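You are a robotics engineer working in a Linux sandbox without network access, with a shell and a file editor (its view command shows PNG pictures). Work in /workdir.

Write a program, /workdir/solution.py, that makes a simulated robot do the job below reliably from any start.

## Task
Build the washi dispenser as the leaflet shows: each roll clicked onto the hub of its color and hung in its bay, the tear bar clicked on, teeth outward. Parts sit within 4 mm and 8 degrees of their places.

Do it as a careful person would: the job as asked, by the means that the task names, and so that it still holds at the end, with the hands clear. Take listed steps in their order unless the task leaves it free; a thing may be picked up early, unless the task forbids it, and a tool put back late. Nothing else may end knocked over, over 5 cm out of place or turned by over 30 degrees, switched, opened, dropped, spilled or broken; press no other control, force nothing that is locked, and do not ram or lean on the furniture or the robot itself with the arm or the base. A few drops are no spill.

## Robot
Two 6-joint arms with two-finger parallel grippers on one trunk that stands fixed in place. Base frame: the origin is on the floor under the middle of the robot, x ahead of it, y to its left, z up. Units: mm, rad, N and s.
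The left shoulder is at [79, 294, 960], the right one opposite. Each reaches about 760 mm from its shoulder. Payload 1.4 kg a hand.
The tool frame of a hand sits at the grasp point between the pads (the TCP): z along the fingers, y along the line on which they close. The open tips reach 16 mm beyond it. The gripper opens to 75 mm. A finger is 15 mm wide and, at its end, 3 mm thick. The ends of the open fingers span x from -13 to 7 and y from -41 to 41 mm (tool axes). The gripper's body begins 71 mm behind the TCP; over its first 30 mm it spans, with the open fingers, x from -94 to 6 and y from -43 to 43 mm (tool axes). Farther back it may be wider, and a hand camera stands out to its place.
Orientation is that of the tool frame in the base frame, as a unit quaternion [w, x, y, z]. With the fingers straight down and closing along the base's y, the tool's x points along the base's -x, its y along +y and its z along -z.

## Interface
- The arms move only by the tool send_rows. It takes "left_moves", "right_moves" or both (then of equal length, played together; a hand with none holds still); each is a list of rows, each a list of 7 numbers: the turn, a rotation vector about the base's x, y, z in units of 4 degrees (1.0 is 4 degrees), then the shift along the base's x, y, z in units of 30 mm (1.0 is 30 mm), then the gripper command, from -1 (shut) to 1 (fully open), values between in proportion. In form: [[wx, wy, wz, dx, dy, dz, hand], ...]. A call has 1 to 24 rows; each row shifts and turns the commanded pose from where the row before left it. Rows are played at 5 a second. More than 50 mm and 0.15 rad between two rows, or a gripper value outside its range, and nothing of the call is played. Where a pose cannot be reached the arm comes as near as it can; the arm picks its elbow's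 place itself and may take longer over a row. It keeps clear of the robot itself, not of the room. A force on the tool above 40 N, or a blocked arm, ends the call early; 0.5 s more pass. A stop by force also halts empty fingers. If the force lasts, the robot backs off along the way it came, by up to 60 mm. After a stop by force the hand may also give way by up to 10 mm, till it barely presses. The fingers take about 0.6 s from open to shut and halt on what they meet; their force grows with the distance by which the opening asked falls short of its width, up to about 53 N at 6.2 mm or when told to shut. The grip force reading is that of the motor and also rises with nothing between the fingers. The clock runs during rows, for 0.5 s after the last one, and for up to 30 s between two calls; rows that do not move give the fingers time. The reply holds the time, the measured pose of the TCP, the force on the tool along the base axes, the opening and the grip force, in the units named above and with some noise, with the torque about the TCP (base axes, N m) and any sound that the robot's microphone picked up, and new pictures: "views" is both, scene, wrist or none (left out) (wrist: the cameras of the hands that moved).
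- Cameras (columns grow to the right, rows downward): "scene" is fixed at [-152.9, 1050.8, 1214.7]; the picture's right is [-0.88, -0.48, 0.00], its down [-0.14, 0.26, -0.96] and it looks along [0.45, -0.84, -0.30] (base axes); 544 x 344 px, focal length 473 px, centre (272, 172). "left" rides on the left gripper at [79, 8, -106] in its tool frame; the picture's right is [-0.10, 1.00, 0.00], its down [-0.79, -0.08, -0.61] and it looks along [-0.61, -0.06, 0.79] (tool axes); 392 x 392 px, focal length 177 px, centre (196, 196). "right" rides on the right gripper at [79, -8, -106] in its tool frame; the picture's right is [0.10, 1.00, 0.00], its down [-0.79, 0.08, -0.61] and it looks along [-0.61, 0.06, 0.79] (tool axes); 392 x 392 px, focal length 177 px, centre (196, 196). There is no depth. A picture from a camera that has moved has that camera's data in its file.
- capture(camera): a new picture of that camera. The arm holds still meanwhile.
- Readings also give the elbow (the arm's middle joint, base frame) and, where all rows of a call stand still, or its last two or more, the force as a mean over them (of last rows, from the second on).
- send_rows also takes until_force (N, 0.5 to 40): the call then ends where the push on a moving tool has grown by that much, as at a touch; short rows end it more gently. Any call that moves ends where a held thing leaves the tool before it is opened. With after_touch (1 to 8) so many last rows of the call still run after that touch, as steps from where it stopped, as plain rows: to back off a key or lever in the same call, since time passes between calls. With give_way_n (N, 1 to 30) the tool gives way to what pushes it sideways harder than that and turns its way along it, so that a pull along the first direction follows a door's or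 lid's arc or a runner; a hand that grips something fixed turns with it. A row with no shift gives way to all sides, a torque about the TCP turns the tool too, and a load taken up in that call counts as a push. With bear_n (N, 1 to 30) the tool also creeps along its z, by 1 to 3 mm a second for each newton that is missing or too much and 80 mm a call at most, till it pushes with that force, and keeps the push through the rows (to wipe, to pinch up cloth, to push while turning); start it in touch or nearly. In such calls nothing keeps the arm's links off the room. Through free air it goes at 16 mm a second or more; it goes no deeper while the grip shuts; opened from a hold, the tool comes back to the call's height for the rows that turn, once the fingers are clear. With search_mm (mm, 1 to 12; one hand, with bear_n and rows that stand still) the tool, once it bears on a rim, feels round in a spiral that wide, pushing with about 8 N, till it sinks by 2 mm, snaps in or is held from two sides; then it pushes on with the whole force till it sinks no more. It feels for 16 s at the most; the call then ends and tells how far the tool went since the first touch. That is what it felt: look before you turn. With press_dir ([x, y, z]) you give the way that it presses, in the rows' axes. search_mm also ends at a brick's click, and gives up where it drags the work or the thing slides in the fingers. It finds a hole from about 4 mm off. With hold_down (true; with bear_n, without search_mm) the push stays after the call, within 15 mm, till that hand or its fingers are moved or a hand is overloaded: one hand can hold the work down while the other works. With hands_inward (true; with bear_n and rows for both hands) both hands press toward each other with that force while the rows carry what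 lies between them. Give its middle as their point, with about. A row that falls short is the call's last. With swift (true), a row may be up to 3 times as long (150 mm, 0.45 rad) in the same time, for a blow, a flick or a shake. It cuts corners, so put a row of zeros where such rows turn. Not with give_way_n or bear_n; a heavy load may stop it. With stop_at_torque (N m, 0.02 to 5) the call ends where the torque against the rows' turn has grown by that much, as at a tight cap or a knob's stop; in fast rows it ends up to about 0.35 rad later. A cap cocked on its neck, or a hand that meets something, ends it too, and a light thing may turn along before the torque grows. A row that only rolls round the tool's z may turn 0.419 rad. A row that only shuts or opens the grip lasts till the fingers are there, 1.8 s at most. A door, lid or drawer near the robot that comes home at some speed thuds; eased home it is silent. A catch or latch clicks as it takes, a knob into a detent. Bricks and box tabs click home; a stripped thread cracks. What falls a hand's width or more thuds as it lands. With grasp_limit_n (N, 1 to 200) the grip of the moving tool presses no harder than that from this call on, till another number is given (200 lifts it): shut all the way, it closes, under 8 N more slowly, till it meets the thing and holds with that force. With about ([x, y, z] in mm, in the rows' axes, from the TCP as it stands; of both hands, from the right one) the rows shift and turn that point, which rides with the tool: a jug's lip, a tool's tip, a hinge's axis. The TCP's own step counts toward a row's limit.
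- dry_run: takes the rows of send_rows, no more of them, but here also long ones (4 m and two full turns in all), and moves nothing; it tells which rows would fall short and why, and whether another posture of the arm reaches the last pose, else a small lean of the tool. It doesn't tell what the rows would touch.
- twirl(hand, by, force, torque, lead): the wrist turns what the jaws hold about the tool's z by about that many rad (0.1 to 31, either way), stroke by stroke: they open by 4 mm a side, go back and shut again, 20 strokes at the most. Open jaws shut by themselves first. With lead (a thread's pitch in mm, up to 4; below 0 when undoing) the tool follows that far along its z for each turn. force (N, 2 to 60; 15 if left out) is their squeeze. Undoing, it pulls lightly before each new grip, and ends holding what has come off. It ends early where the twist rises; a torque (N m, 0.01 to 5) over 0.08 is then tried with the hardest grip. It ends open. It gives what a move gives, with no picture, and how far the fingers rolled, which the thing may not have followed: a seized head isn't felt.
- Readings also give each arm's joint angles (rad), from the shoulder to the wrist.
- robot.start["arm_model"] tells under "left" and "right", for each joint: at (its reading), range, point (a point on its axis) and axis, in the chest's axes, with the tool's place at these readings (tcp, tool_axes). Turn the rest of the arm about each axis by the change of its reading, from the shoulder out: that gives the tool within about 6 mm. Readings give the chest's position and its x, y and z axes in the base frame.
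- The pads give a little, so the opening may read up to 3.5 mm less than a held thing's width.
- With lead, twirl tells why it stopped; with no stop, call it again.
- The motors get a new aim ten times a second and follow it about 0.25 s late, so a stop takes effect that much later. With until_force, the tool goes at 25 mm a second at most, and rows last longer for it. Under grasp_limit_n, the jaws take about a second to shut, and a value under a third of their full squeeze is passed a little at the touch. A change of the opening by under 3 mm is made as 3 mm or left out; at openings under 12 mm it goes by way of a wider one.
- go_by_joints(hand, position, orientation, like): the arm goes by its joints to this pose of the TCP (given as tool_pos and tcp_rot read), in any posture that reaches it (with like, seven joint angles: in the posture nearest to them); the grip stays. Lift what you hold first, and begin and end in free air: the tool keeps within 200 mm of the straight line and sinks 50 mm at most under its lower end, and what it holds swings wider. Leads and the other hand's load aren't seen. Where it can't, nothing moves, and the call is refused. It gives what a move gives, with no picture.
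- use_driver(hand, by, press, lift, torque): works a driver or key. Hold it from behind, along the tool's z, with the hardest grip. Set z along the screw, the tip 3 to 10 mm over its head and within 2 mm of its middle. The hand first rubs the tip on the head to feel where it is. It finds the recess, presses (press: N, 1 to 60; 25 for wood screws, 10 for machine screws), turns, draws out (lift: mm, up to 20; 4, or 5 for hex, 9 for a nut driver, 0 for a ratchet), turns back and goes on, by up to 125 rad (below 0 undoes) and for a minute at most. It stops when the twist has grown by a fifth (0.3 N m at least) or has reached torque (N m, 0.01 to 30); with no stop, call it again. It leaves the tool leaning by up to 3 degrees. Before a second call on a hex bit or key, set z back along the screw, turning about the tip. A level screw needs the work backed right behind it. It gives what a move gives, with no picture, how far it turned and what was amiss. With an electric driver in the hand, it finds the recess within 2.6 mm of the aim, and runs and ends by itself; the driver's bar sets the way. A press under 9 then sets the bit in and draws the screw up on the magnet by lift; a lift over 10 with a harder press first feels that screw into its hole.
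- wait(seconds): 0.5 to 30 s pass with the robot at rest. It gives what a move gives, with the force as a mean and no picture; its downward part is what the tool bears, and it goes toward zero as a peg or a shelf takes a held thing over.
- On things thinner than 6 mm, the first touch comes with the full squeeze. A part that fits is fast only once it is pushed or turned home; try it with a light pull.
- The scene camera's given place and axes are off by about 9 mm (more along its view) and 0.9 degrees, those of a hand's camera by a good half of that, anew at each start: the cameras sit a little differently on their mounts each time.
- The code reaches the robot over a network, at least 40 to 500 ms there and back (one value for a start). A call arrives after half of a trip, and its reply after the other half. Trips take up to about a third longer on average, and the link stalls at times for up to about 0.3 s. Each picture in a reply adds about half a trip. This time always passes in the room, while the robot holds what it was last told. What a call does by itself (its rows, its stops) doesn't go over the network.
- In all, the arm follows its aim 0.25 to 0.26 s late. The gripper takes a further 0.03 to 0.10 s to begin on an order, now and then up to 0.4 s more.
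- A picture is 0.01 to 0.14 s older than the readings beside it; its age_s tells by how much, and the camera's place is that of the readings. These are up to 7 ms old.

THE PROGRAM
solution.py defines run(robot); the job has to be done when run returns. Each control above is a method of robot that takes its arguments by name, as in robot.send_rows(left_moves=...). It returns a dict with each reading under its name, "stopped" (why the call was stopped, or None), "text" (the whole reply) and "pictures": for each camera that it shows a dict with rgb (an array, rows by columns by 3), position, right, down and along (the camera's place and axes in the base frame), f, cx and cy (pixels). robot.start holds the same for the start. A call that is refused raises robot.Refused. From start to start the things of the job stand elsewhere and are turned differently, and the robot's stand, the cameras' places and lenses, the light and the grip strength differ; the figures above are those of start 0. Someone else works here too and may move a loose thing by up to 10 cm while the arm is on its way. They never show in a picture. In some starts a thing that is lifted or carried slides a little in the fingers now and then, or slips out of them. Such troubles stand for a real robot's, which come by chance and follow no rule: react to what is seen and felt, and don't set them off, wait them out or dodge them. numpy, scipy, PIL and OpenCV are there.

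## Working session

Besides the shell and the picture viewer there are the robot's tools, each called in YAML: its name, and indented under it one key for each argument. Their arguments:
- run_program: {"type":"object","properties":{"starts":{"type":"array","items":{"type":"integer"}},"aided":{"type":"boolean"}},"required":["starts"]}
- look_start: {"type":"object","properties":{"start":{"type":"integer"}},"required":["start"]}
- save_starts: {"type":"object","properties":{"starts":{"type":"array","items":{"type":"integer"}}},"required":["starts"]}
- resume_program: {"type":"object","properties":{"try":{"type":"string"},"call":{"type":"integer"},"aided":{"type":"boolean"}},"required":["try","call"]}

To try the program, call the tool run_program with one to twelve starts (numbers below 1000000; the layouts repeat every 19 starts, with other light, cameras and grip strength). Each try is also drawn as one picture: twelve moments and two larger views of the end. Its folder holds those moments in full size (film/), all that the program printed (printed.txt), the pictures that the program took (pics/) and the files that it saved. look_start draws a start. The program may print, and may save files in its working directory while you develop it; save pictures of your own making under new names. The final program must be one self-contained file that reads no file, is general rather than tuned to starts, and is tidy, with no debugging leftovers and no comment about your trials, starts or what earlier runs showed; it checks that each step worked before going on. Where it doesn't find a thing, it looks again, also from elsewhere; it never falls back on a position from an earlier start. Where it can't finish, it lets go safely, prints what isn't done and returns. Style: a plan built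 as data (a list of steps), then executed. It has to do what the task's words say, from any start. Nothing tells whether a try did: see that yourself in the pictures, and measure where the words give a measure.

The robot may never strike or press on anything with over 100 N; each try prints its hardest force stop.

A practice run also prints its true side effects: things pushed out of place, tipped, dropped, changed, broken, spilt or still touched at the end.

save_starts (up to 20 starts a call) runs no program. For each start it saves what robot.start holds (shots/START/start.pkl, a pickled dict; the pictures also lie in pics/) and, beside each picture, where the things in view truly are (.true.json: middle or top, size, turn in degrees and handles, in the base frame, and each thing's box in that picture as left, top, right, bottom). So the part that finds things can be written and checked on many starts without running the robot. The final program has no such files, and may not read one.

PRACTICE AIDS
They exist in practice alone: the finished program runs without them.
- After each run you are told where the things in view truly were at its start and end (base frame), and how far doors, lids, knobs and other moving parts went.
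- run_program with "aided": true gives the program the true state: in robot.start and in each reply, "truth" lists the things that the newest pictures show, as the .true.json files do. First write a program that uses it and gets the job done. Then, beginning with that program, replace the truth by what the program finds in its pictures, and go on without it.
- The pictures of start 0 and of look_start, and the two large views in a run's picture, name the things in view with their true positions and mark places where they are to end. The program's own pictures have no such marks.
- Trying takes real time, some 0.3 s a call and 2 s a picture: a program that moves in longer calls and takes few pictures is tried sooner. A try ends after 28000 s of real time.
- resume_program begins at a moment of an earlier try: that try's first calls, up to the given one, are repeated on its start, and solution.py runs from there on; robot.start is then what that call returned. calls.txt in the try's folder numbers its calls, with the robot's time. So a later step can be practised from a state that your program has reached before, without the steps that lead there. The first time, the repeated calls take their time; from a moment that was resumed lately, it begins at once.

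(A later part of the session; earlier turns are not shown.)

```bash
cd /workdir && sed -n 1,520p solution.py
```

```text
"""Builds the washi dispenser.

Colour by colour, the hub is stood in a hole of the holder, its roll is pressed on till it clicks, and the
"wheel" that they make is passed to the other hand and hung in its bay. Then the tear bar is clicked onto the rail.

Everything is measured in a world frame fixed to the work mat: each picture from a hand is located by the mat's
outline and grid, which also shows the errors of the arm's readings, and the parts are found by fitting their
shapes to the pictures. Poses are 4 x 4 matrices; lengths are in mm. The plan is at the end of the file.
"""
import copy
import functools
import itertools
from collections import Counter, namedtuple

import cv2
import numpy as np
from scipy.ndimage import gaussian_filter1d
from scipy.optimize import least_squares
from scipy.spatial import ConvexHull
from scipy.spatial.distance import cdist
from scipy.spatial.transform import Rotation

X, Y, Z = np.eye(3)
inv = np.linalg.inv
norm = np.linalg.norm


class Trouble(Exception):
    """A step did not work out; the caller looks again and retries or gives up."""


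# ---------------------------------------------------------------- poses

def unit(v):
    return v / (norm(v, axis=-1, keepdims=True) + 1e-12)


def turn(v):
    """Rotation matrices of rotation vectors."""
    v = np.asarray(v, float)
    return cv2.Rodrigues(v)[0] if v.ndim == 1 else Rotation.from_rotvec(v).as_matrix()


def turn_of(R):
    return Rotation.from_matrix(R).as_rotvec()


def about(axis, degrees):
    return turn(axis * np.radians(degrees))


def pose(R=None, p=None):
    T = np.eye(4)
    if R is not None:
        T[:3, :3] = R
    if p is not None:
        T[:3, 3] = p
    return T


def apply(T, P):
    return np.asarray(P, float) @ T[:3, :3].T + T[:3, 3]


def apply_all(poses, P):
    poses = np.asarray(poses)
    return P @ poses[:, :3, :3].transpose(0, 2, 1) + poses[:, None, :3, 3]


def shifted(T, d):
    return pose(T[:3, :3], T[:3, 3] + d)


def nudged(T, d):
    """T shifted by d[:3] and turned about its own origin by d[3:], both in world axes."""
    return pose(turn(d[3:]) @ T[:3, :3], T[:3, 3] + d[:3])


def gap(T, T0):
    """The nudge that takes T0 to T."""
    return np.r_[T[:3, 3] - T0[:3, 3], turn_of(T[:3, :3] @ T0[:3, :3].T)]


def spread(mm, degrees):
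    """A size for each of a nudge's six numbers."""
    return np.array([mm] * 3 + [np.radians(degrees)] * 3)


def angle_about(axis, a, b):
    """Signed angle from a to b as seen along the axis."""
    along = (a * axis).sum(-1) * (b * axis).sum(-1)
    return np.arctan2((np.cross(a, b) * axis).sum(-1), (a * b).sum(-1) - along)


def heading(v):
    return np.degrees(np.arctan2(v[1], v[0]))


def aim(yaw, lean=0.0):
    """Hand orientation: camera behind the heading yaw, fingers leaning ahead by lean."""
    return about(Z, yaw) @ about(Y, -lean) @ np.diag([-1.0, 1.0, -1.0])


def with_axis(axis, p):
    """A pose at p whose z is the given axis."""
    axis = unit(np.asarray(axis, float))
    x = unit(np.cross(Y if abs(axis[1]) < 0.9 else X, axis))
    return pose(np.c_[x, np.cross(axis, x), axis], p)


# ---------------------------------------------------------------- kinematics

class Chain:
    """One arm's six joints in the base frame, as the robot describes them."""

    JOINTS = [0, 1, 3, 4, 5, 6]

    def __init__(self, start, side):
        model = start["arm_model"][side]
        chest = pose(np.array(start["chest axes"]).T, start["chest position"])
        self.at = np.array(model["at"])[self.JOINTS]
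        self.limits = np.array(model["range"])[self.JOINTS]
        self.points = apply(chest, np.array(model["point"])[self.JOINTS])
        self.axes = unit(np.array(model["axis"])[self.JOINTS] @ chest[:3, :3].T)
        R = turn(turn_of(chest[:3, :3] @ np.array(model["tool_axes"]).T))
        self.tool = pose(R, apply(chest, model["tcp"]))
        p, a = self.points, self.axes
        self.wrist = p[5] + a[5] * ((p[4] - p[5]) @ a[5])

    def forward(self, q):
        """The tool's pose, and the joints' points and axes."""
        T, points, axes = np.eye(4), [], []
        for p, a, angle in zip(self.points, self.axes, q - self.at):
            points.append(T[:3, :3] @ p + T[:3, 3])
            axes.append(T[:3, :3] @ a)
            R = turn(a * angle)
            T = T @ pose(R, p - R @ p)
        return T @ self.tool, np.array(points), np.array(axes)

    def inverse(self, T):
        """Joint angles for a stack of poses, and how far each is from any limit or the trunk (rad)."""
        p, a = self.points, self.axes
        n = a[1]

        def spin(axis, angle, v):
            return np.einsum("nij,nj->ni", turn(axis * angle[:, None]), v + np.zeros((len(T), 3)))

        D = T @ inv(self.tool)
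        wrist = D[:, :3, :3] @ self.wrist + D[:, :3, 3]
        from_trunk = np.hypot(wrist[:, 0], np.maximum(np.abs(wrist[:, 1]) - 150, 0)) / 200 - 1
        t0 = angle_about(a[0], self.wrist - p[0], wrist - p[0])
        wrist = spin(a[0], -t0, wrist - p[0]) + p[0]
        roll_axis = spin(a[0], -t0, D[:, :3, :3] @ a[5])
        pitch = angle_about(n, np.cross(n, a[5]), np.cross(n, roll_axis))
        t4 = angle_about(a[4], a[5], spin(n, -pitch, roll_axis))
        rest = spin(a[4], -t4, spin(n, -pitch, spin(a[0], -t0, D[:, :3, :3] @ a[4])))
        t5 = angle_about(a[5], a[4], rest)
        reach = wrist + spin(n, pitch, p[3] - self.wrist) - p[1]
        upper, fore = p[2] - p[1], p[3] - p[2]
        cos = ((reach ** 2).sum(1) - upper @ upper - fore @ fore) / (2 * norm(upper) * norm(fore))
        bend = angle_about(n, upper, fore)
        t2 = np.sign(bend) * np.arccos(np.clip(cos, -1, 1)) - bend
        t1 = angle_about(n, upper + spin(n, t2, fore), reach)
        turns = np.c_[t0, t1, t2 * (a[2] @ n), (pitch - t1 - t2) * (a[3] @ n), t4, t5]
        middle = self.limits.mean(1)
        q = (self.at + turns - middle + np.pi) % (2 * np.pi) - np.pi + middle
        room = np.minimum(q - self.limits[:, 0], self.limits[:, 1] - q).min(1)
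        stretch = np.arccos(np.clip(cos, -1, 1)) - 0.3 - np.maximum(cos - 1, 0)
        return q, np.min([room, stretch, from_trunk], 0)

    def weight_torques(self, q):
        """Rough gravity torque on each joint (N m); the joints sag in proportion."""
        T, p, a = self.forward(q)
        centres = np.array([(p[1] + p[2]) / 2, (p[2] + p[3]) / 2, p[4], p[5], apply(T, [-40, 0, -90])])
        load = np.array([1.2, 1.0, 0.4, 0.4, 0.7]) * 9.81e-3 * np.triu(np.ones((6, 6)))[:, 1:]
        lever = load @ centres - load.sum(1)[:, None] * p
        return a[:, 1] * lever[:, 0] - a[:, 0] * lever[:, 1]


# ---------------------------------------------------------------- pictures and the mat

MAT = np.array([170.0, 340.0])       # half sizes; the world frame is the middle of the mat's top
GRID = np.array([150.0, 320.0])      # half sizes of the printed grid
MAT_HEIGHT = 748.0
# each colour's range of hues, and its least saturation
HUES = {"pink": (312, 356, 0.18), "yellow": (40.5, 70, 0.38), "green": (85, 172, 0.18),
        "purple": (248, 308, 0.18), "red": (348, 378, 0.45), "wood": (18, 44, 0.25)}


def read_at(image, uv, how=cv2.INTER_LINEAR):
    """The image's values at any array of pixel places."""
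    uv = np.asarray(uv, np.float32)
    flat = uv.reshape(-1, 2)
    rows = np.pad(flat, ((0, -len(flat) % 512 + 512), (0, 0))).reshape(-1, 512, 2)
    out = cv2.remap(image, rows, None, how, borderMode=cv2.BORDER_REPLICATE)
    return out.reshape(-1, *image.shape[2:])[:len(flat)].reshape(uv.shape[:-1] + image.shape[2:])


def camera_reading(data):
    R = np.array([data["right"], data["down"], data["along"]]).T
    return pose(turn(turn_of(R)), data["position"])


class Picture:
    """A camera picture with the camera's pose T in the world frame."""

    def __init__(self, data, T, arm=None):
        if arm:
            self.mount, self.width, self.held, self.hold = arm.mount, arm.width, arm.held, arm.hold
        self.rgb = np.ascontiguousarray(data["rgb"], np.uint8)
        self.f, self.c = data["f"], np.array([data["cx"], data["cy"]]) - 0.5
        self.size = np.array(self.rgb.shape[1::-1])
        self.T, self.located, self.masks = T, False, {}
        self.tone = (self.rgb.astype(np.float32) / 255) ** 1.5
        self.soft = cv2.GaussianBlur(self.rgb.astype(np.float32), (0, 0), 0.7)
        r, g, b = np.moveaxis(self.soft, 2, 0)
        self.blue = (b - r > 0.15 * (b + r + 10)) & (g > 1.15 * r) & (b > 1.05 * g)

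    @property
    def eye(self):
        return self.T[:3, 3]

    @property
    def tool(self):
        return self.T @ inv(self.mount)

    def mask(self, colour):
        if colour not in self.masks:
            hue, saturation, value = np.moveaxis(cv2.cvtColor(self.soft / 255, cv2.COLOR_RGB2HSV), 2, 0)
            low, high, least = HUES[colour]
            self.masks[colour] = ((hue - low) % 360 < high - low) & (saturation > least) & (value > 0.09)
        return self.masks[colour]

    def nearness(self, colour):
        """One on and beside the colour's area, and little farther away."""
        if ("near", colour) not in self.masks:
            away = cv2.distanceTransform((~self.mask(colour)).astype(np.uint8), cv2.DIST_L2, 3).clip(0, 20)
            self.masks["near", colour] = 0.08 + 0.92 * np.exp(-(away / 2.2) ** 2)
        return self.masks["near", colour]

    def placed(self, T):
        """The same picture with its camera's pose given in another frame."""
        other = copy.copy(self)
        other.T = T
        return other

    def project(self, P):
        Q = (np.asarray(P, float) - self.eye) @ self.T[:3, :3]
        return Q[..., :2] / np.maximum(Q[..., 2:], 1.0) * self.f + self.c

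    def rays(self, uv):
        d = (np.asarray(uv, float) - self.c) / self.f
        return np.concatenate([d, np.ones(d.shape[:-1] + (1,))], -1) @ self.T[:3, :3].T

    def on_mat(self, uv):
        d = self.rays(uv)
        return self.eye - d * self.eye[2] / np.minimum(d[..., 2:], -1e-3)

    def inside(self, uv, border=3):
        return ((uv > border) & (uv < self.size - 1 - border)).all(-1)

    def pixels(self):
        return np.dstack(np.meshgrid(np.arange(self.size[0]), np.arange(self.size[1])))

    def homography(self, T):
        K = np.array([[self.f, 0, self.c[0]], [0, self.f, self.c[1]], [0, 0, 1]])
        return K @ inv(T)[:3][:, [0, 1, 3]]


class MatFinder:
    """Finds a picture's camera pose from the mat's outline and its printed grid.

    A mark is a pixel known to lie on the line where one world axis has a given value."""

    def __init__(self, pic):
        self.pic = pic
        self.pure = cv2.erode(pic.blue.astype(np.uint8), np.ones((5, 5))).astype(np.float32)
        level = np.log(pic.rgb.sum(2, dtype=np.float32) + 30)
        mean = cv2.GaussianBlur(level * self.pure, (0, 0), 2.5)
        mean /= cv2.GaussianBlur(self.pure, (0, 0), 2.5) + 1e-4
        self.ridges = np.clip(level - mean, -0.1, 0.15) * self.pure

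    def outline(self, margin):
        """Pixels, with normals, where the blue area's hull meets the table."""
        pic = self.pic
        near = (np.abs(pic.on_mat(pic.pixels())[..., :2]) < MAT + margin).all(2)
        mask = cv2.morphologyEx((pic.blue & near).astype(np.uint8), cv2.MORPH_OPEN, np.ones((3, 3)))
        found = cv2.findContours(mask, cv2.RETR_EXTERNAL, cv2.CHAIN_APPROX_NONE)[0]
        found = [c for c in found if cv2.contourArea(c) > 300]
        if not found:
            return np.zeros((0, 2)), np.zeros((0, 2))
        hull = cv2.convexHull(np.vstack(found))
        P = np.vstack(found)[::2, 0].astype(float)
        P = P[[cv2.pointPolygonTest(hull, (u, v), True) < 2 for u, v in P]]
        warmth = pic.soft[..., 0] - pic.soft[..., 2]
        smooth = cv2.GaussianBlur(warmth, (0, 0), 1.5)
        N = unit(read_at(np.dstack([cv2.Sobel(smooth, -1, 1, 0), cv2.Sobel(smooth, -1, 0, 1)]), P))
        Q = P[:, None] + np.arange(-2.5, 3.51, 0.25)[:, None] * N[:, None]
        profile = read_at(warmth, Q)
        half = (profile[:, :1] + profile[:, -1:]) / 2
        offset = 0.25 * np.clip((half - profile) / 4 + 0.5, 0, 1).sum(1) - 2.3
        keep = pic.inside(Q, 1).all(1) & (profile[:, -1] > 15)
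        return (P + offset[:, None] * N)[keep], N[keep]

    def outline_marks(self, P, N, sigma):
        W = self.pic.on_mat(P)
        along = self.pic.on_mat(P + N[:, ::-1] * [-1, 1]) - W
        axis = (np.abs(along[:, 0]) > np.abs(along[:, 1])).astype(int)
        return np.c_[P, axis, np.sign(W[np.arange(len(W)), axis]) * MAT[axis], np.full(len(P), sigma)]

    def grid_marks(self, period, length):
        """One mark for each stretch of each grid line, from the picture seen from straight above."""
        pic, half = self.pic, GRID + 10
        H = pic.homography(pic.T) @ np.array([[0.5, 0, -half[0]], [0, 0.5, -half[1]], [0, 0, 1]])
        coords = [np.arange(-h, h, 0.5) for h in half]
        size = (len(coords[0]), len(coords[1]))
        seen = H[2, 0] * np.arange(size[0]) + H[2, 1] * np.arange(size[1])[:, None] + H[2, 2] > 20
        seen &= (np.abs(coords[0]) < GRID[0] + 5) & (np.abs(coords[1]) < GRID[1] + 5)[:, None]
        ridges, pure = (cv2.warpPerspective(im, H, size, flags=cv2.INTER_LINEAR | cv2.WARP_INVERSE_MAP) * seen
                        for im in (self.ridges, self.pure))
        marks, n, reach = [], 2 * length, int(2 * min(0.45 * period, 9.5))
        all_lines = np.arange(-GRID[0], GRID[0] + 1, period), np.arange(GRID[1], -GRID[1] - 1, -period)
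        for axis, lines in enumerate(all_lines):
            bands = size[1 - axis] // n
            value, weight = ((im.T if axis else im)[:bands * n].reshape(bands, n, -1) for im in (ridges, pure))
            total = weight.sum(1) + 1e-3
            middle = (weight * coords[1 - axis][:bands * n].reshape(bands, n, 1)).sum(1) / total
            column = (2 * (lines + half[axis])).astype(int)
            profile = gaussian_filter1d(value.sum(1) / total, 1.2, axis=1)
            window = profile[:, column[:, None] + np.arange(-reach, reach + 1)]
            best = np.clip(window.argmax(2), 1, 2 * reach - 1)
            a, b, c = (np.take_along_axis(window, (best + o)[..., None], 2)[..., 0] for o in (-1, 0, 1))
            offset = 0.5 * (best - reach + 0.5 * (a - c) / np.minimum(a - 2 * b + c, -1e-9))
            band, line = np.nonzero((b > 0.012) & (b > a) & (b > c) & (total[:, column] > n / 2))
            W = np.zeros((len(band), 3))
            W[:, axis], W[:, 1 - axis] = lines[line] + offset[band, line], middle[band, column[line]]
            sigma = np.clip(0.02 / b[band, line], 0.3, 2) * (1 if period == 10 else 2)
            marks.append(np.c_[pic.project(W), np.full(len(W), axis), lines[line], sigma])
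        return np.vstack(marks)

    def misses(self, T, marks):
        H = inv(self.pic.homography(T))
        line = H[marks[:, 2].astype(int)] - marks[:, 3:4] * H[2]
        return ((line[:, :2] * marks[:, :2]).sum(1) + line[:, 2]) / norm(line[:, :2], axis=1)

    def settle(self, marks, guess, doubt, scale):
        """Moves the camera to fit the marks; returns the information matrix of its pose."""
        steps = spread(0.01, 0.005)
        for _ in range(3):
            T = self.pic.T
            r = self.misses(T, marks)
            J = np.array([self.misses(nudged(T, d), marks) - r for d in np.diag(steps)]).T / steps
            w = 1 / (1 + (r / scale) ** 2) ** 2 / marks[:, 4] ** 2
            info = J.T @ (J * w[:, None]) + np.diag(doubt ** -2)
            self.pic.T = nudged(T, -np.linalg.solve(info, J.T @ (w * r) + gap(T, guess) / doubt ** 2))
        return info

    def locate(self, doubt):
        """Refines the picture's pose from a guess that is good to about doubt; None if it can't."""
        guess, rough = self.pic.T, doubt[0] > 4
        P, N = self.outline(70 if rough else 25)
        stages = [(50, 30, 6), (50, 30, 3), (50, 30, 1.5), (10, 20, 1), (10, 20, 0.6)]
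        if rough and len(P):
            for scale in (40, 20, 10, 5, 2):
                self.settle(self.outline_marks(P, N, max(2, scale / 2)), guess, doubt, scale)
        for period, length, scale in stages:
            grid = self.grid_marks(period, length)
            info = self.settle(np.r_[grid, self.outline_marks(P, N, 2.0)], guess, doubt, scale)
        hits = np.abs(self.misses(self.pic.T, grid)) < 0.5
        plausible = (np.abs(gap(self.pic.T, guess)) < 4 * doubt).all()
        if doubt[0] > 10:
            border = self.outline_marks(P, N, 2.0)
            met = border[np.abs(self.misses(self.pic.T, border)) < 1.5, 2]
            plausible &= min(np.sum(met == 0), np.sum(met == 1)) > 12
        if hits.sum() < 40 or hits.mean() < 0.7 or not plausible:
            self.pic.T = guess
            return None
        self.pic.located = True
        return info


def rough_mat_place(start):
    """Where the mat's middle lies in the base frame, from the blue in the first pictures."""
    xs, ys = np.arange(100, 900, 5.0), np.arange(-750, 750, 5.0)
    W = np.dstack(np.meshgrid(xs, ys, indexing="ij") + (np.full((len(xs), len(ys)), MAT_HEIGHT),))
    votes = np.zeros(W.shape[:2], np.float32)
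    for data in start["pictures"].values():
        pic = Picture(data, camera_reading(data))
        wood = (pic.soft[..., 0] > 1.15 * pic.soft[..., 2]) & (pic.soft[..., 0] > 70)
        uv = pic.project(W)
        votes += read_at(pic.blue - 0.7 * wood.astype(np.float32), uv) * pic.inside(uv)
    score = cv2.blur(votes, (int(MAT[1] * 0.4), int(MAT[0] * 0.4)))
    return W[np.unravel_index(score.argmax(), score.shape)]


# ---------------------------------------------------------------- shapes

def box(xs, ys, zs):
    return np.array(list(itertools.product(xs, ys, zs)), float)


def prism(profile, xs):
    return np.array([(x, y, z) for x in xs for y, z in profile], float)


def rectangle(ys, zs):
    return [(ys[0], zs[0]), (ys[1], zs[0]), (ys[1], zs[1]), (ys[0], zs[1])]


def line(a, b, step=3.0):
    """Rows of a point and a direction along a straight edge."""
    a, b = np.array(a, float), np.array(b, float)
    t = np.linspace(0, 1, max(1, int(norm(b - a) / step)) + 2)[1:-1, None]
    return np.c_[a + t * (b - a), np.tile(unit(b - a), (len(t), 1))]


def prism_lines(profile, xs):
    sides = list(zip(profile, profile[1:] + profile[:1]))
    return ([line((x, *a), (x, *b)) for x in xs for a, b in sides]
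            + [line((xs[0], *a), (xs[1], *a)) for a in profile])


def circle(r, z, centre=(0, 0), count=None):
    a = np.linspace(0, 2 * np.pi, count or max(12, int(2.5 * r)), endpoint=False)
    return np.c_[centre[0] + r * np.cos(a), centre[1] + r * np.sin(a), z + 0 * a, -np.sin(a), np.cos(a), 0 * a]


def lathe(*circles):
    return np.vstack([circle(r, z, count=16)[:, :3] for r, z in circles])


def ring(radii, zs):
    corners = np.array([circle(r, z, count=16)[:, :3] for r in radii for z in zs])
    return [np.r_[corners[:, i], corners[:, i - 1]] for i in range(16)]


class Shape:
    """Convex blocks, the edges that show on them, and round walls (radius, foot, top) about z."""

    def __init__(self, blocks, edges=(), walls=()):
        self.blocks, self.walls = blocks, walls
        self.edges = np.vstack([np.zeros((0, 6)), *edges])
        faces = [np.unique(ConvexHull(b).equations.round(4), axis=0) for b in blocks]
        self.faces = np.array([np.resize(f, (max(map(len, faces)), 4)) for f in faces], np.float32)
        self.corners = np.vstack(blocks)
        self.bounds = np.array([self.corners.min(0), self.corners.max(0)])

    def skin(self):
        """Points all over the blocks' edges, for finding how near the shape comes to another."""
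        points = [self.corners]
        for block in self.blocks:
            pairs = [pair for face in ConvexHull(block).simplices for pair in itertools.combinations(face, 2)]
            for i, j in {tuple(sorted(pair)) for pair in pairs}:
                length = norm(block[i] - block[j])
                if length > 8:
                    points.append(line(block[i], block[j], 6 if length < 45 else 18)[:, :3])
        points = np.vstack(points)
        return points[np.unique((points / 4).round(), axis=0, return_index=True)[1]]

    def heights(self, P):
        """How far each point lies outside each face of each block."""
        flat = self.faces.reshape(-1, 4)
        return (np.asarray(P, np.float32) @ flat[:, :3].T + flat[:, 3]).reshape(-1, *self.faces.shape[:2])

    def distance(self, P):
        """At most the distance of each point from the shape; below zero inside."""
        d = np.maximum(self.bounds[0] - P, P - self.bounds[1]).max(-1)
        near = d < 25
        d[near] = np.maximum(d[near], self.heights(P[near]).max(2).min(1))
        return d

    def may_hide(self, P, eye):
        """A quick test whether the shape can be in the way at all."""
        low, high = np.minimum(P.min(0), eye), np.maximum(P.max(0), eye)
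        return (high > self.bounds[0]).all() and (low < self.bounds[1]).all()

    def meets(self, A, B, grow=0.0):
        """At what share of each straight way from A to B the shape is first met; two if it never is."""
        start, end = self.heights(A) - grow, self.heights(B) - grow
        t = start / np.where(start == end, 1e-9, start - end)
        enter = np.where(start > end, t, 0).max(2).clip(0)
        leave = np.where(start <= end, np.where(start == end, -start * 1e9, t), 1).min(2).clip(None, 1)
        return np.where(enter < leave, enter, 2).min(1)

    def hides(self, P, eye, grow=-0.4):
        return self.meets(P, eye, grow) < 1

    def outline(self, eye):
        """The edges that show from the eye."""
        edges = [self.edges]
        for r, foot, top in self.walls:
            for sign in (-1, 1):
                a = np.arctan2(eye[1], eye[0]) + sign * np.arccos(min(1, r / (norm(eye[:2]) + 1e-6)))
                edges.append(line((r * np.cos(a), r * np.sin(a), foot), (r * np.cos(a), r * np.sin(a), top), 2))
        edges = np.vstack(edges)
        return edges[~self.hides(edges[:, :3], eye)]

    def paint(self, pic, T):
        """The shape's silhouette in the picture."""
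        mask = np.zeros(pic.size[::-1], np.uint8)
        for block in self.blocks:
            W = apply(T, block)
            if ((W - pic.eye) @ pic.T[:3, 2]).min() > 10:
                cv2.fillConvexPoly(mask, cv2.convexHull((pic.project(W) * 8).round().astype(np.int32)), 1, shift=3)
        return mask > 0


TIP = 16.0
FINGER = [(TIP, -6.9, 5.8, 2.8), (-10, -30.3, 5.6, 7.5), (-40, -57.4, 5.9, 19.7), (-71, -94, 6, 28)]


@functools.lru_cache(None)
def fingers(opening):
    """Both fingers in the tool frame; FINGER lists a finger's z, back, front and thickness."""
    blocks, edges = [], []
    for s in (-1, 1):
        cuts = [box((back, front), (s * (opening / 2 + 0.05 * (TIP - z) - 0.1), s * (opening / 2 + thick)), (z,))
                for z, back, front, thick in FINGER]
        blocks += [np.r_[a, b] for a, b in zip(cuts, cuts[1:])]
```

run_program:
  starts: [100,101,102,103,104,105,106,107,108,109]
  aided: false

```text
start 100: the program ran to its end; ended at 980 s after 662 calls; force stops 0; side effects: none; picture: runs/024_start100/film.png
truly, at the start (base frame, mm): dispenser stand middle [430.0, -15.0, 774.0], turned -87.0 degrees; pink hub middle [446.0, 143.0, 763.0], turned -10.0 degrees; yellow hub middle [372.0, 177.0, 763.0], turned 22.0 degrees; green hub middle [361.0, 337.0, 762.0], turned 164.0 degrees; purple hub middle [349.0, 238.0, 762.0], turned 119.0 degrees; pink washi roll middle [336.0, -21.0, 755.0], turned -93.0 degrees; yellow washi roll middle [341.0, -208.0, 755.0], turned -110.0 degrees; green washi roll middle [306.0, -114.0, 755.0], turned -55.0 degrees; purple washi roll middle [435.0, -263.0, 755.0], turned 114.0 degrees; tear bar middle [520.0, -94.0, 752.0], turned 86.0 degrees; mounting board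 middle [400.0, -680.0, 901.0], turned -90.0 degrees; hub holder middle [454.0, 221.0, 752.0], turned -91.0 degrees; blue work mat middle [412.0, 17.0, 744.0], turned -91.0 degrees; cats drawer middle [424.0, -763.0, 770.0], slid to 0.0 (shut 0.0, open 302.0); glue tin middle [600.0, -680.0, 909.0], turned 180.0 degrees
truly, at the end (base frame, mm): dispenser stand middle [430.0, -15.0, 774.0], turned -87.0 degrees; pink hub middle [438.0, 32.0, 788.0], turned -177.0 degrees; yellow hub middle [440.0, 0.0, 788.0], turned -177.0 degrees; green hub middle [441.0, -30.0, 788.0], turned -178.0 degrees; purple hub middle [442.0, -61.0, 788.0], turned -178.0 degrees; pink washi roll middle [438.0, 32.0, 788.0], turned -177.0 degrees; yellow washi roll middle [440.0, 0.0, 788.0], turned 3.0 degrees; green washi roll middle [441.0, -30.0, 788.0], turned 2.0 degrees; purple washi roll middle [442.0, -61.0, 788.0], turned -178.0 degrees; tear bar middle [387.0, -17.0, 785.0], turned -87.0 degrees; mounting board middle [400.0, -680.0, 901.0], turned -90.0 degrees; hub holder middle [454.0, 221.0, 752.0], turned -91.0 degrees; glue tin middle [600.0, -680.0, 909.0], turned 180.0 degrees; cats drawer middle [424.0, -763.0, 770.0], slid to 0.0 (shut 0.0, open 302.0)
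truly, parts that move: cats drawer slides from 0 (shut) to 302 (open) mm: 0 at the start, 0 to 0 on the way, 0 at the end
Trouble: the purple roll cannot be held steady over its place
The dispenser is built.

start 101: the program ran to its end; ended at 1137 s after 768 calls; force stops 0; side effects: none; picture: runs/024_start101/film.png
truly, at the start (base frame, mm): dispenser stand middle [425.0, -120.0, 774.0], turned -81.0 degrees; pink hub middle [477.0, 162.0, 762.0], turned 114.0 degrees; yellow hub middle [408.0, 159.0, 762.0], turned 4.0 degrees; green hub middle [331.0, 88.0, 762.0], turned 178.0 degrees; purple hub middle [374.0, 26.0, 763.0], turned -153.0 degrees; pink washi roll middle [322.0, -248.0, 755.0], turned 151.0 degrees; yellow washi roll middle [361.0, -454.0, 755.0], turned 12.0 degrees; green washi roll middle [298.0, -459.0, 755.0], turned 180.0 degrees; purple washi roll middle [408.0, -286.0, 755.0], turned 41.0 degrees; tear bar middle [522.0, -361.0, 752.0], turned 88.0 degrees; hub holder middle [454.0, 46.0, 752.0], turned -90.0 degrees; blue work mat middle [413.0, -159.0, 744.0], turned -90.0 degrees; mounting board middle [400.0, -830.0, 901.0], turned -90.0 degrees
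truly, at the end (base frame, mm): dispenser stand middle [425.0, -120.0, 774.0], turned -81.0 degrees; pink hub middle [428.0, -73.0, 788.0], turned -170.0 degrees; green hub middle [437.0, -135.0, 788.0], turned -171.0 degrees; purple hub middle [443.0, -165.0, 788.0], turned -170.0 degrees; pink washi roll middle [428.0, -73.0, 788.0], turned -170.0 degrees; yellow washi roll middle [432.0, -104.0, 788.0], turned 9.0 degrees; green washi roll middle [437.0, -135.0, 788.0], turned -171.0 degrees; purple washi roll middle [443.0, -165.0, 788.0], turned 10.0 degrees; tear bar middle [382.0, -127.0, 785.0], turned -81.0 degrees; blue work mat middle [413.0, -159.0, 744.0], turned -90.0 degrees; mounting board middle [400.0, -830.0, 901.0], turned -90.0 degrees
truly, parts that move: cats drawer slides from 0 (shut) to 302 (open) mm: 0 at the start, 0 to 0 on the way, 0 at the end
The dispenser is built.

start 102: the program ran to its end; ended at 1202 s after 656 calls; force stops 0; side effects: none; picture: runs/024_start102/film.png
truly, at the start (base frame, mm): dispenser stand middle [450.0, 5.0, 774.0], turned -90.0 degrees; pink hub middle [365.0, -42.0, 762.0], turned -74.0 degrees; yellow hub middle [367.0, 230.0, 762.0], turned -36.0 degrees; green hub middle [506.0, 112.0, 762.0], turned -160.0 degrees; purple hub middle [445.0, 325.0, 762.0], turned -163.0 degrees; pink washi roll middle [389.0, -289.0, 755.0], turned 126.0 degrees; yellow washi roll middle [337.0, -121.0, 755.0], turned 57.0 degrees; green washi roll middle [318.0, -252.0, 755.0], turned -107.0 degrees; purple washi roll middle [321.0, 83.0, 755.0], turned 95.0 degrees; tear bar middle [542.0, -3.0, 752.0], turned 80.0 degrees; blue work mat middle [420.0, 5.0, 744.0], turned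 -90.0 degrees; hub holder middle [460.0, 210.0, 752.0], turned -90.0 degrees; washi dispenser leaflet middle [703.0, -28.0, 873.0], turned -91.0 degrees
truly, at the end (base frame, mm): dispenser stand middle [450.0, 5.0, 774.0], turned -90.0 degrees; pink hub middle [460.0, 52.0, 788.0], turned -179.0 degrees; yellow hub middle [460.0, 20.0, 788.0], turned 180.0 degrees; green hub middle [460.0, -10.0, 788.0], turned 180.0 degrees; purple hub middle [460.0, -42.0, 788.0], turned 0.0 degrees; pink washi roll middle [460.0, 52.0, 788.0], turned -179.0 degrees; yellow washi roll middle [460.0, 20.0, 788.0], turned 0.0 degrees; green washi roll middle [460.0, -10.0, 788.0], turned 0.0 degrees; purple washi roll middle [460.0, -42.0, 788.0], turned 0.0 degrees; tear bar middle [406.0, 5.0, 785.0], turned -90.0 degrees; mounting board middle [400.0, -680.0, 901.0], turned -90.0 degrees; hub holder middle [461.0, 210.0, 752.0], turned -90.0 degrees; glue tin middle [600.0, -680.0, 909.0], turned 180.0 degrees; cats drawer middle [424.0, -763.0, 770.0], slid to 0.0 (shut 0.0, open 302.0)
truly, parts that move: cats drawer slides from 0 (shut) to 302 (open) mm: 0 at the start, 0 to 0 on the way, 0 at the end
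The dispenser is built.

start 103: the program ran to its end; ended at 1253 s after 779 calls; force stops 0; side effects: none; picture: runs/024_start103/film.png
truly, at the start (base frame, mm): dispenser stand middle [519.0, -79.0, 774.0], turned 76.0 degrees; pink hub middle [419.0, 132.0, 763.0], turned -2.0 degrees; yellow hub middle [378.0, 204.0, 762.0], turned -134.0 degrees; green hub middle [450.0, 268.0, 762.0], turned -171.0 degrees; purple hub middle [340.0, 80.0, 762.0], turned 31.0 degrees; pink washi roll middle [364.0, -243.0, 755.0], turned -14.0 degrees; yellow washi roll middle [383.0, -81.0, 755.0], turned 65.0 degrees; green washi roll middle [350.0, -362.0, 755.0], turned 71.0 degrees; purple washi roll middle [490.0, -254.0, 755.0], turned -88.0 degrees; tear bar middle [589.0, -256.0, 752.0], turned -83.0 degrees; hub holder middle [496.0, 152.0, 752.0], turned -89.0 degrees; blue work mat middle [461.0, -53.0, 744.0], turned -89.0 degrees; mounting board middle [450.0, -730.0, 901.0], turned -90.0 degrees
truly, at the end (base frame, mm): dispenser stand middle [519.0, -78.0, 774.0], turned 76.0 degrees; pink hub middle [498.0, -121.0, 788.0], turned -14.0 degrees; yellow hub middle [506.0, -92.0, 788.0], turned -14.0 degrees; green hub middle [513.0, -61.0, 788.0], turned 165.0 degrees; purple hub middle [521.0, -31.0, 788.0], turned 166.0 degrees; pink washi roll middle [498.0, -121.0, 788.0], turned 166.0 degrees; yellow washi roll middle [506.0, -92.0, 788.0], turned 166.0 degrees; green washi roll middle [514.0, -61.0, 788.0], turned 165.0 degrees; purple washi roll middle [521.0, -31.0, 788.0], turned -14.0 degrees; tear bar middle [562.0, -89.0, 785.0], turned 75.0 degrees; mounting board middle [450.0, -730.0, 901.0], turned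 -90.0 degrees; hub holder middle [496.0, 152.0, 752.0], turned -89.0 degrees; blue work mat middle [461.0, -53.0, 744.0], turned -89.0 degrees
The dispenser is built.

start 104: the program ran to its end; ended at 986 s after 680 calls; force stops 0; side effects: none; picture: runs/024_start104/film.png
truly, at the start (base frame, mm): dispenser stand middle [435.0, -33.0, 774.0], turned 115.0 degrees; pink hub middle [334.0, 187.0, 762.0], turned -135.0 degrees; yellow hub middle [505.0, 337.0, 762.0], turned 149.0 degrees; green hub middle [393.0, 323.0, 762.0], turned 147.0 degrees; purple hub middle [309.0, 71.0, 762.0], turned -25.0 degrees; pink washi roll middle [444.0, -303.0, 755.0], turned -112.0 degrees; yellow washi roll middle [293.0, -181.0, 755.0], turned -147.0 degrees; green washi roll middle [285.0, -248.0, 755.0], turned -94.0 degrees; purple washi roll middle [317.0, -96.0, 755.0], turned -154.0 degrees; tear bar middle [553.0, -142.0, 752.0], turned -89.0 degrees; hub holder middle [445.0, 209.0, 752.0], turned -89.0 degrees; mounting board middle [400.0, -680.0, 901.0], turned -90.0 degrees; blue work mat middle [407.0, 3.0, 744.0], turned -89.0 degrees; cats drawer middle [424.0, -763.0, 770.0], slid to 0.0 (shut 0.0, open 302.0)
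truly, at the end (base frame, mm): dispenser stand middle [435.0, -34.0, 774.0], turned 115.0 degrees; pink hub middle [446.0, -80.0, 788.0], turned -156.0 degrees; purple hub middle [406.0, 5.0, 788.0], turned 25.0 degrees; pink washi roll middle [446.0, -80.0, 788.0], turned -156.0 degrees; yellow washi roll middle [433.0, -52.0, 788.0], turned -154.0 degrees; green washi roll middle [420.0, -24.0, 788.0], turned 25.0 degrees; purple washi roll middle [406.0, 5.0, 788.0], turned -155.0 degrees; tear bar middle [475.0, -15.0, 785.0], turned 116.0 degrees; mounting board middle [400.0, -680.0, 901.0], turned -90.0 degrees; hub holder middle [444.0, 208.0, 752.0], turned -89.0 degrees; glue tin middle [600.0, -680.0, 909.0], turned 180.0 degrees; cats drawer middle [424.0, -763.0, 770.0], slid to 0.0 (shut 0.0, open 302.0)
truly, parts that move: cats drawer slides from 0 (shut) to 302 (open) mm: 0 at the start, 0 to 0 on the way, 0 at the end
The dispenser is built.

start 105: the program ran to its end; ended at 1107 s after 798 calls; force stops 0; side effects: none; picture: runs/024_start105/film.png
truly, at the start (base frame, mm): dispenser stand middle [526.0, 32.0, 774.0], turned -155.0 degrees; pink hub middle [388.0, 366.0, 762.0], turned 45.0 degrees; yellow hub middle [354.0, 213.0, 762.0], turned 42.0 degrees; green hub middle [529.0, 377.0, 762.0], turned 140.0 degrees; purple hub middle [339.0, 90.0, 762.0], turned 136.0 degrees; pink washi roll middle [490.0, -211.0, 755.0], turned -89.0 degrees; yellow washi roll middle [334.0, -164.0, 755.0], turned 57.0 degrees; green washi roll middle [428.0, -278.0, 755.0], turned 140.0 degrees; purple washi roll middle [326.0, 6.0, 755.0], turned 152.0 degrees; tear bar middle [602.0, -144.0, 752.0], turned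 90.0 degrees; blue work mat middle [455.0, 49.0, 744.0], turned -89.0 degrees; hub holder middle [491.0, 254.0, 752.0], turned -89.0 degrees
truly, at the end (base frame, mm): dispenser stand middle [480.0, 0.0, 774.0], turned 159.0 degrees; pink hub middle [520.0, -25.0, 788.0], turned -109.0 degrees; yellow hub middle [491.0, -15.0, 788.0], turned -111.0 degrees; green hub middle [462.0, -4.0, 788.0], turned -110.0 degrees; purple hub middle [433.0, 7.0, 788.0], turned -111.0 degrees; pink washi roll middle [520.0, -25.0, 788.0], turned -109.0 degrees; yellow washi roll middle [491.0, -15.0, 788.0], turned -111.0 degrees; green washi roll middle [462.0, -4.0, 788.0], turned 70.0 degrees; purple washi roll middle [433.0, 7.0, 788.0], turned -111.0 degrees; tear bar middle [496.0, 41.0, 785.0], turned 160.0 degrees; mounting board middle [450.0, -630.0, 901.0], turned -90.0 degrees; hub holder middle [491.0, 254.0, 752.0], turned -89.0 degrees; cats drawer middle [474.0, -713.0, 770.0], slid to 0.0 (shut 0.0, open 302.0); blue work mat middle [455.0, 49.0, 744.0], turned -89.0 degrees
truly, parts that move: cats drawer slides from 0 (shut) to 302 (open) mm: 0 at the start, 0 to 0 on the way, 0 at the end
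The dispenser is built.

start 106: the program ran to its end; ended at 1141 s after 739 calls; force stops 0; side effects: none; picture: runs/024_start106/film.png
truly, at the start (base frame, mm): dispenser stand middle [423.0, 72.0, 774.0], turned -167.0 degrees; pink hub middle [465.0, 362.0, 762.0], turned 98.0 degrees; yellow hub middle [346.0, 178.0, 762.0], turned 66.0 degrees; green hub middle [383.0, 354.0, 762.0], turned 90.0 degrees; purple hub middle [553.0, 163.0, 762.0], turned 129.0 degrees; pink washi roll middle [553.0, -205.0, 755.0], turned -62.0 degrees; yellow washi roll middle [329.0, -93.0, 755.0], turned -21.0 degrees; green washi roll middle [341.0, -261.0, 755.0], turned 173.0 degrees; purple washi roll middle [424.0, -182.0, 755.0], turned -64.0 degrees; tear bar middle [589.0, -86.0, 752.0], turned 99.0 degrees; blue work mat middle [454.0, 46.0, 744.0], turned -91.0 degrees; hub holder middle [499.0, 250.0, 752.0], turned -91.0 degrees
truly, at the end (base frame, mm): dispenser stand middle [408.0, 57.0, 774.0], turned 178.0 degrees; pink hub middle [454.0, 45.0, 788.0], turned -92.0 degrees; yellow hub middle [423.0, 46.0, 788.0], turned -92.0 degrees; green hub middle [392.0, 48.0, 788.0], turned -92.0 degrees; purple hub middle [361.0, 49.0, 788.0], turned -92.0 degrees; pink washi roll middle [454.0, 45.0, 788.0], turned 88.0 degrees; yellow washi roll middle [423.0, 46.0, 788.0], turned 88.0 degrees; green washi roll middle [392.0, 48.0, 788.0], turned -92.0 degrees; purple washi roll middle [361.0, 49.0, 788.0], turned 88.0 degrees; tear bar middle [409.0, 101.0, 785.0], turned 178.0 degrees; mounting board middle [450.0, -630.0, 901.0], turned -90.0 degrees; hub holder middle [499.0, 250.0, 752.0], turned -91.0 degrees; cats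 drawer middle [474.0, -713.0, 770.0], slid to 0.0 (shut 0.0, open 302.0); blue work mat middle [454.0, 46.0, 744.0], turned -91.0 degrees
truly, parts that move: cats drawer slides from 0 (shut) to 302 (open) mm: 0 at the start, 0 to 0 on the way, 0 at the end
The dispenser is built.

start 107: the program ran to its end; ended at 1110 s after 754 calls; force stops 0; side effects: none; picture: runs/024_start107/film.png
truly, at the start (base frame, mm): dispenser stand middle [429.0, -91.0, 774.0], turned 88.0 degrees; pink hub middle [450.0, 40.0, 762.0], turned 5.0 degrees; yellow hub middle [323.0, 63.0, 762.0], turned 6.0 degrees; green hub middle [353.0, 198.0, 762.0], turned -97.0 degrees; purple hub middle [277.0, -123.0, 762.0], turned 60.0 degrees; pink washi roll middle [318.0, -347.0, 755.0], turned -92.0 degrees; yellow washi roll middle [293.0, -272.0, 755.0], turned 126.0 degrees; green washi roll middle [296.0, -190.0, 755.0], turned -160.0 degrees; purple washi roll middle [386.0, -393.0, 755.0], turned 140.0 degrees; tear bar middle [536.0, -191.0, 752.0], turned -110.0 degrees; blue work mat middle [410.0, -69.0, 744.0], turned -89.0 degrees; hub holder middle [448.0, 136.0, 752.0], turned -89.0 degrees
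truly, at the end (base frame, mm): dispenser stand middle [429.0, -90.0, 774.0], turned 88.0 degrees; pink hub middle [418.0, -136.0, 788.0], turned -2.0 degrees; yellow hub middle [419.0, -105.0, 788.0], turned 0.0 degrees; green hub middle [420.0, -74.0, 788.0], turned 178.0 degrees; purple hub middle [421.0, -43.0, 788.0], turned -1.0 degrees; pink washi roll middle [418.0, -136.0, 788.0], turned 178.0 degrees; yellow washi roll middle [419.0, -105.0, 788.0], turned 0.0 degrees; green washi roll middle [420.0, -74.0, 788.0], turned 178.0 degrees; purple washi roll middle [421.0, -43.0, 788.0], turned -1.0 degrees; tear bar middle [473.0, -92.0, 785.0], turned 88.0 degrees; mounting board middle [400.0, -780.0, 901.0], turned -90.0 degrees; hub holder middle [449.0, 137.0, 752.0], turned -90.0 degrees; blue work mat middle [410.0, -69.0, 744.0], turned -89.0 degrees
truly, parts that move: pink mailer left front ear turns from 90 (shut) to 0 (open) degrees: -0 at the start, -0 to -0 on the way, -0 at the end
The dispenser is built.

start 108: the program ran to its end; ended at 1058 s after 689 calls; force stops 0; side effects: none; picture: runs/024_start108/film.png
truly, at the start (base frame, mm): dispenser stand middle [439.0, -82.0, 774.0], turned -90.0 degrees; pink hub middle [280.0, -88.0, 762.0], turned 89.0 degrees; yellow hub middle [313.0, 181.0, 762.0], turned -74.0 degrees; green hub middle [336.0, -20.0, 762.0], turned -14.0 degrees; purple hub middle [482.0, 211.0, 762.0], turned 121.0 degrees; pink washi roll middle [421.0, -341.0, 755.0], turned 40.0 degrees; yellow washi roll middle [484.0, -416.0, 755.0], turned -143.0 degrees; green washi roll middle [337.0, -165.0, 755.0], turned 17.0 degrees; purple washi roll middle [397.0, -265.0, 755.0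], turned -31.0 degrees; tear bar middle [533.0, -287.0, 752.0], turned -84.0 degrees; blue work mat middle [409.0, -82.0, 744.0], turned -90.0 degrees; hub holder middle [450.0, 123.0, 752.0], turned -90.0 degrees
truly, at the end (base frame, mm): dispenser stand middle [440.0, -82.0, 774.0], turned -90.0 degrees; green hub middle [450.0, -97.0, 788.0], turned 180.0 degrees; purple hub middle [449.0, -129.0, 788.0], turned 0.0 degrees; pink washi roll middle [450.0, -35.0, 788.0], turned -180.0 degrees; yellow washi roll middle [450.0, -67.0, 788.0], turned 0.0 degrees; green washi roll middle [450.0, -97.0, 788.0], turned 0.0 degrees; purple washi roll middle [449.0, -129.0, 788.0], turned 180.0 degrees; tear bar middle [396.0, -82.0, 785.0], turned -90.0 degrees; mounting board middle [400.0, -780.0, 901.0], turned -90.0 degrees; hub holder middle [450.0, 124.0, 752.0], turned -90.0 degrees; blue work mat middle [410.0, -82.0, 744.0], turned -90.0 degrees
truly, parts that move: cats drawer slides from 0 (shut) to 302 (open) mm: 0 at the start, 0 to 0 on the way, 0 at the end
The dispenser is built.

start 109: the program ran to its end; ended at 1207 s after 657 calls; force stops 0; side effects: none; picture: runs/024_start109/film.png
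truly, at the start (base frame, mm): dispenser stand middle [432.0, -151.0, 774.0], turned 173.0 degrees; pink hub middle [342.0, 18.0, 762.0], turned 54.0 degrees; yellow hub middle [475.0, 116.0, 762.0], turned 95.0 degrees; green hub middle [360.0, 101.0, 762.0], turned 20.0 degrees; purple hub middle [303.0, -52.0, 762.0], turned 97.0 degrees; pink washi roll middle [452.0, -433.0, 755.0], turned 143.0 degrees; yellow washi roll middle [300.0, -239.0, 755.0], turned 116.0 degrees; green washi roll middle [356.0, -351.0, 755.0], turned -105.0 degrees; purple washi roll middle [374.0, -468.0, 755.0], turned 133.0 degrees; tear bar middle [554.0, -332.0, 752.0], turned -89.0 degrees; hub holder middle [449.0, 23.0, 752.0], turned -91.0 degrees; blue work mat middle [406.0, -182.0, 744.0], turned -91.0 degrees; mounting board middle [400.0, -830.0, 901.0], turned -90.0 degrees
truly, at the end (base frame, mm): dispenser stand middle [434.0, -149.0, 774.0], turned 173.0 degrees; pink hub middle [478.0, -165.0, 788.0], turned 83.0 degrees; yellow hub middle [448.0, -161.0, 788.0], turned 83.0 degrees; green hub middle [417.0, -158.0, 788.0], turned -97.0 degrees; purple hub middle [387.0, -154.0, 788.0], turned 84.0 degrees; pink washi roll middle [478.0, -165.0, 788.0], turned 83.0 degrees; yellow washi roll middle [448.0, -161.0, 788.0], turned 83.0 degrees; green washi roll middle [416.0, -158.0, 788.0], turned 83.0 degrees; purple washi roll middle [386.0, -154.0, 788.0], turned -96.0 degrees; tear bar middle [439.0, -106.0, 785.0], turned 173.0 degrees; blue work mat middle [406.0, -181.0, 744.0], turned -91.0 degrees; mounting board middle [400.0, -830.0, 901.0], turned -90.0 degrees
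truly, parts that move: cats drawer slides from 0 (shut) to 302 (open) mm: 0 at the start, 0 to 0 on the way, 0 at the end
The dispenser is built.
```

```bash
cd /workdir && ls runs/024_start100 && cat runs/024_start100/printed.txt | head -20; grep -l "truly" -r runs/024_start100 2>/dev/null | head; ls dev
```

```text
calls.txt
film
film.png
pics
printed.txt
solution.py
Trouble: the purple roll cannot be held steady over its place
The dispenser is built.
runs/024_start100/solution.py
backlash.py
base0.py
body.py
body2.py
capk.py
catch.py
cmds.py
d.sh
doc.txt
e1.py
e2.py
e3.py
e4.py
e5.py
e6.py
e7.py
e8.py
e9.py
ed.py
err.py
feas.py
feelset.py
feeltest.py
final.py
fing0.py
hues.py
kin.py
leaf.py
leaf2.py
lg.py
lows.py
lows2.py
mat0.py
mk.sh
mock.py
mont.py
none.py
ovtest.py
rec.py
shape0.py
shape1.py
slides.py
smoke.py
smoke2.py
t52.py
t_apart.py
t_apart2.py
t_find.py
t_perch.py
t_whole.py
unused.py
v52.py
vis0.py
```

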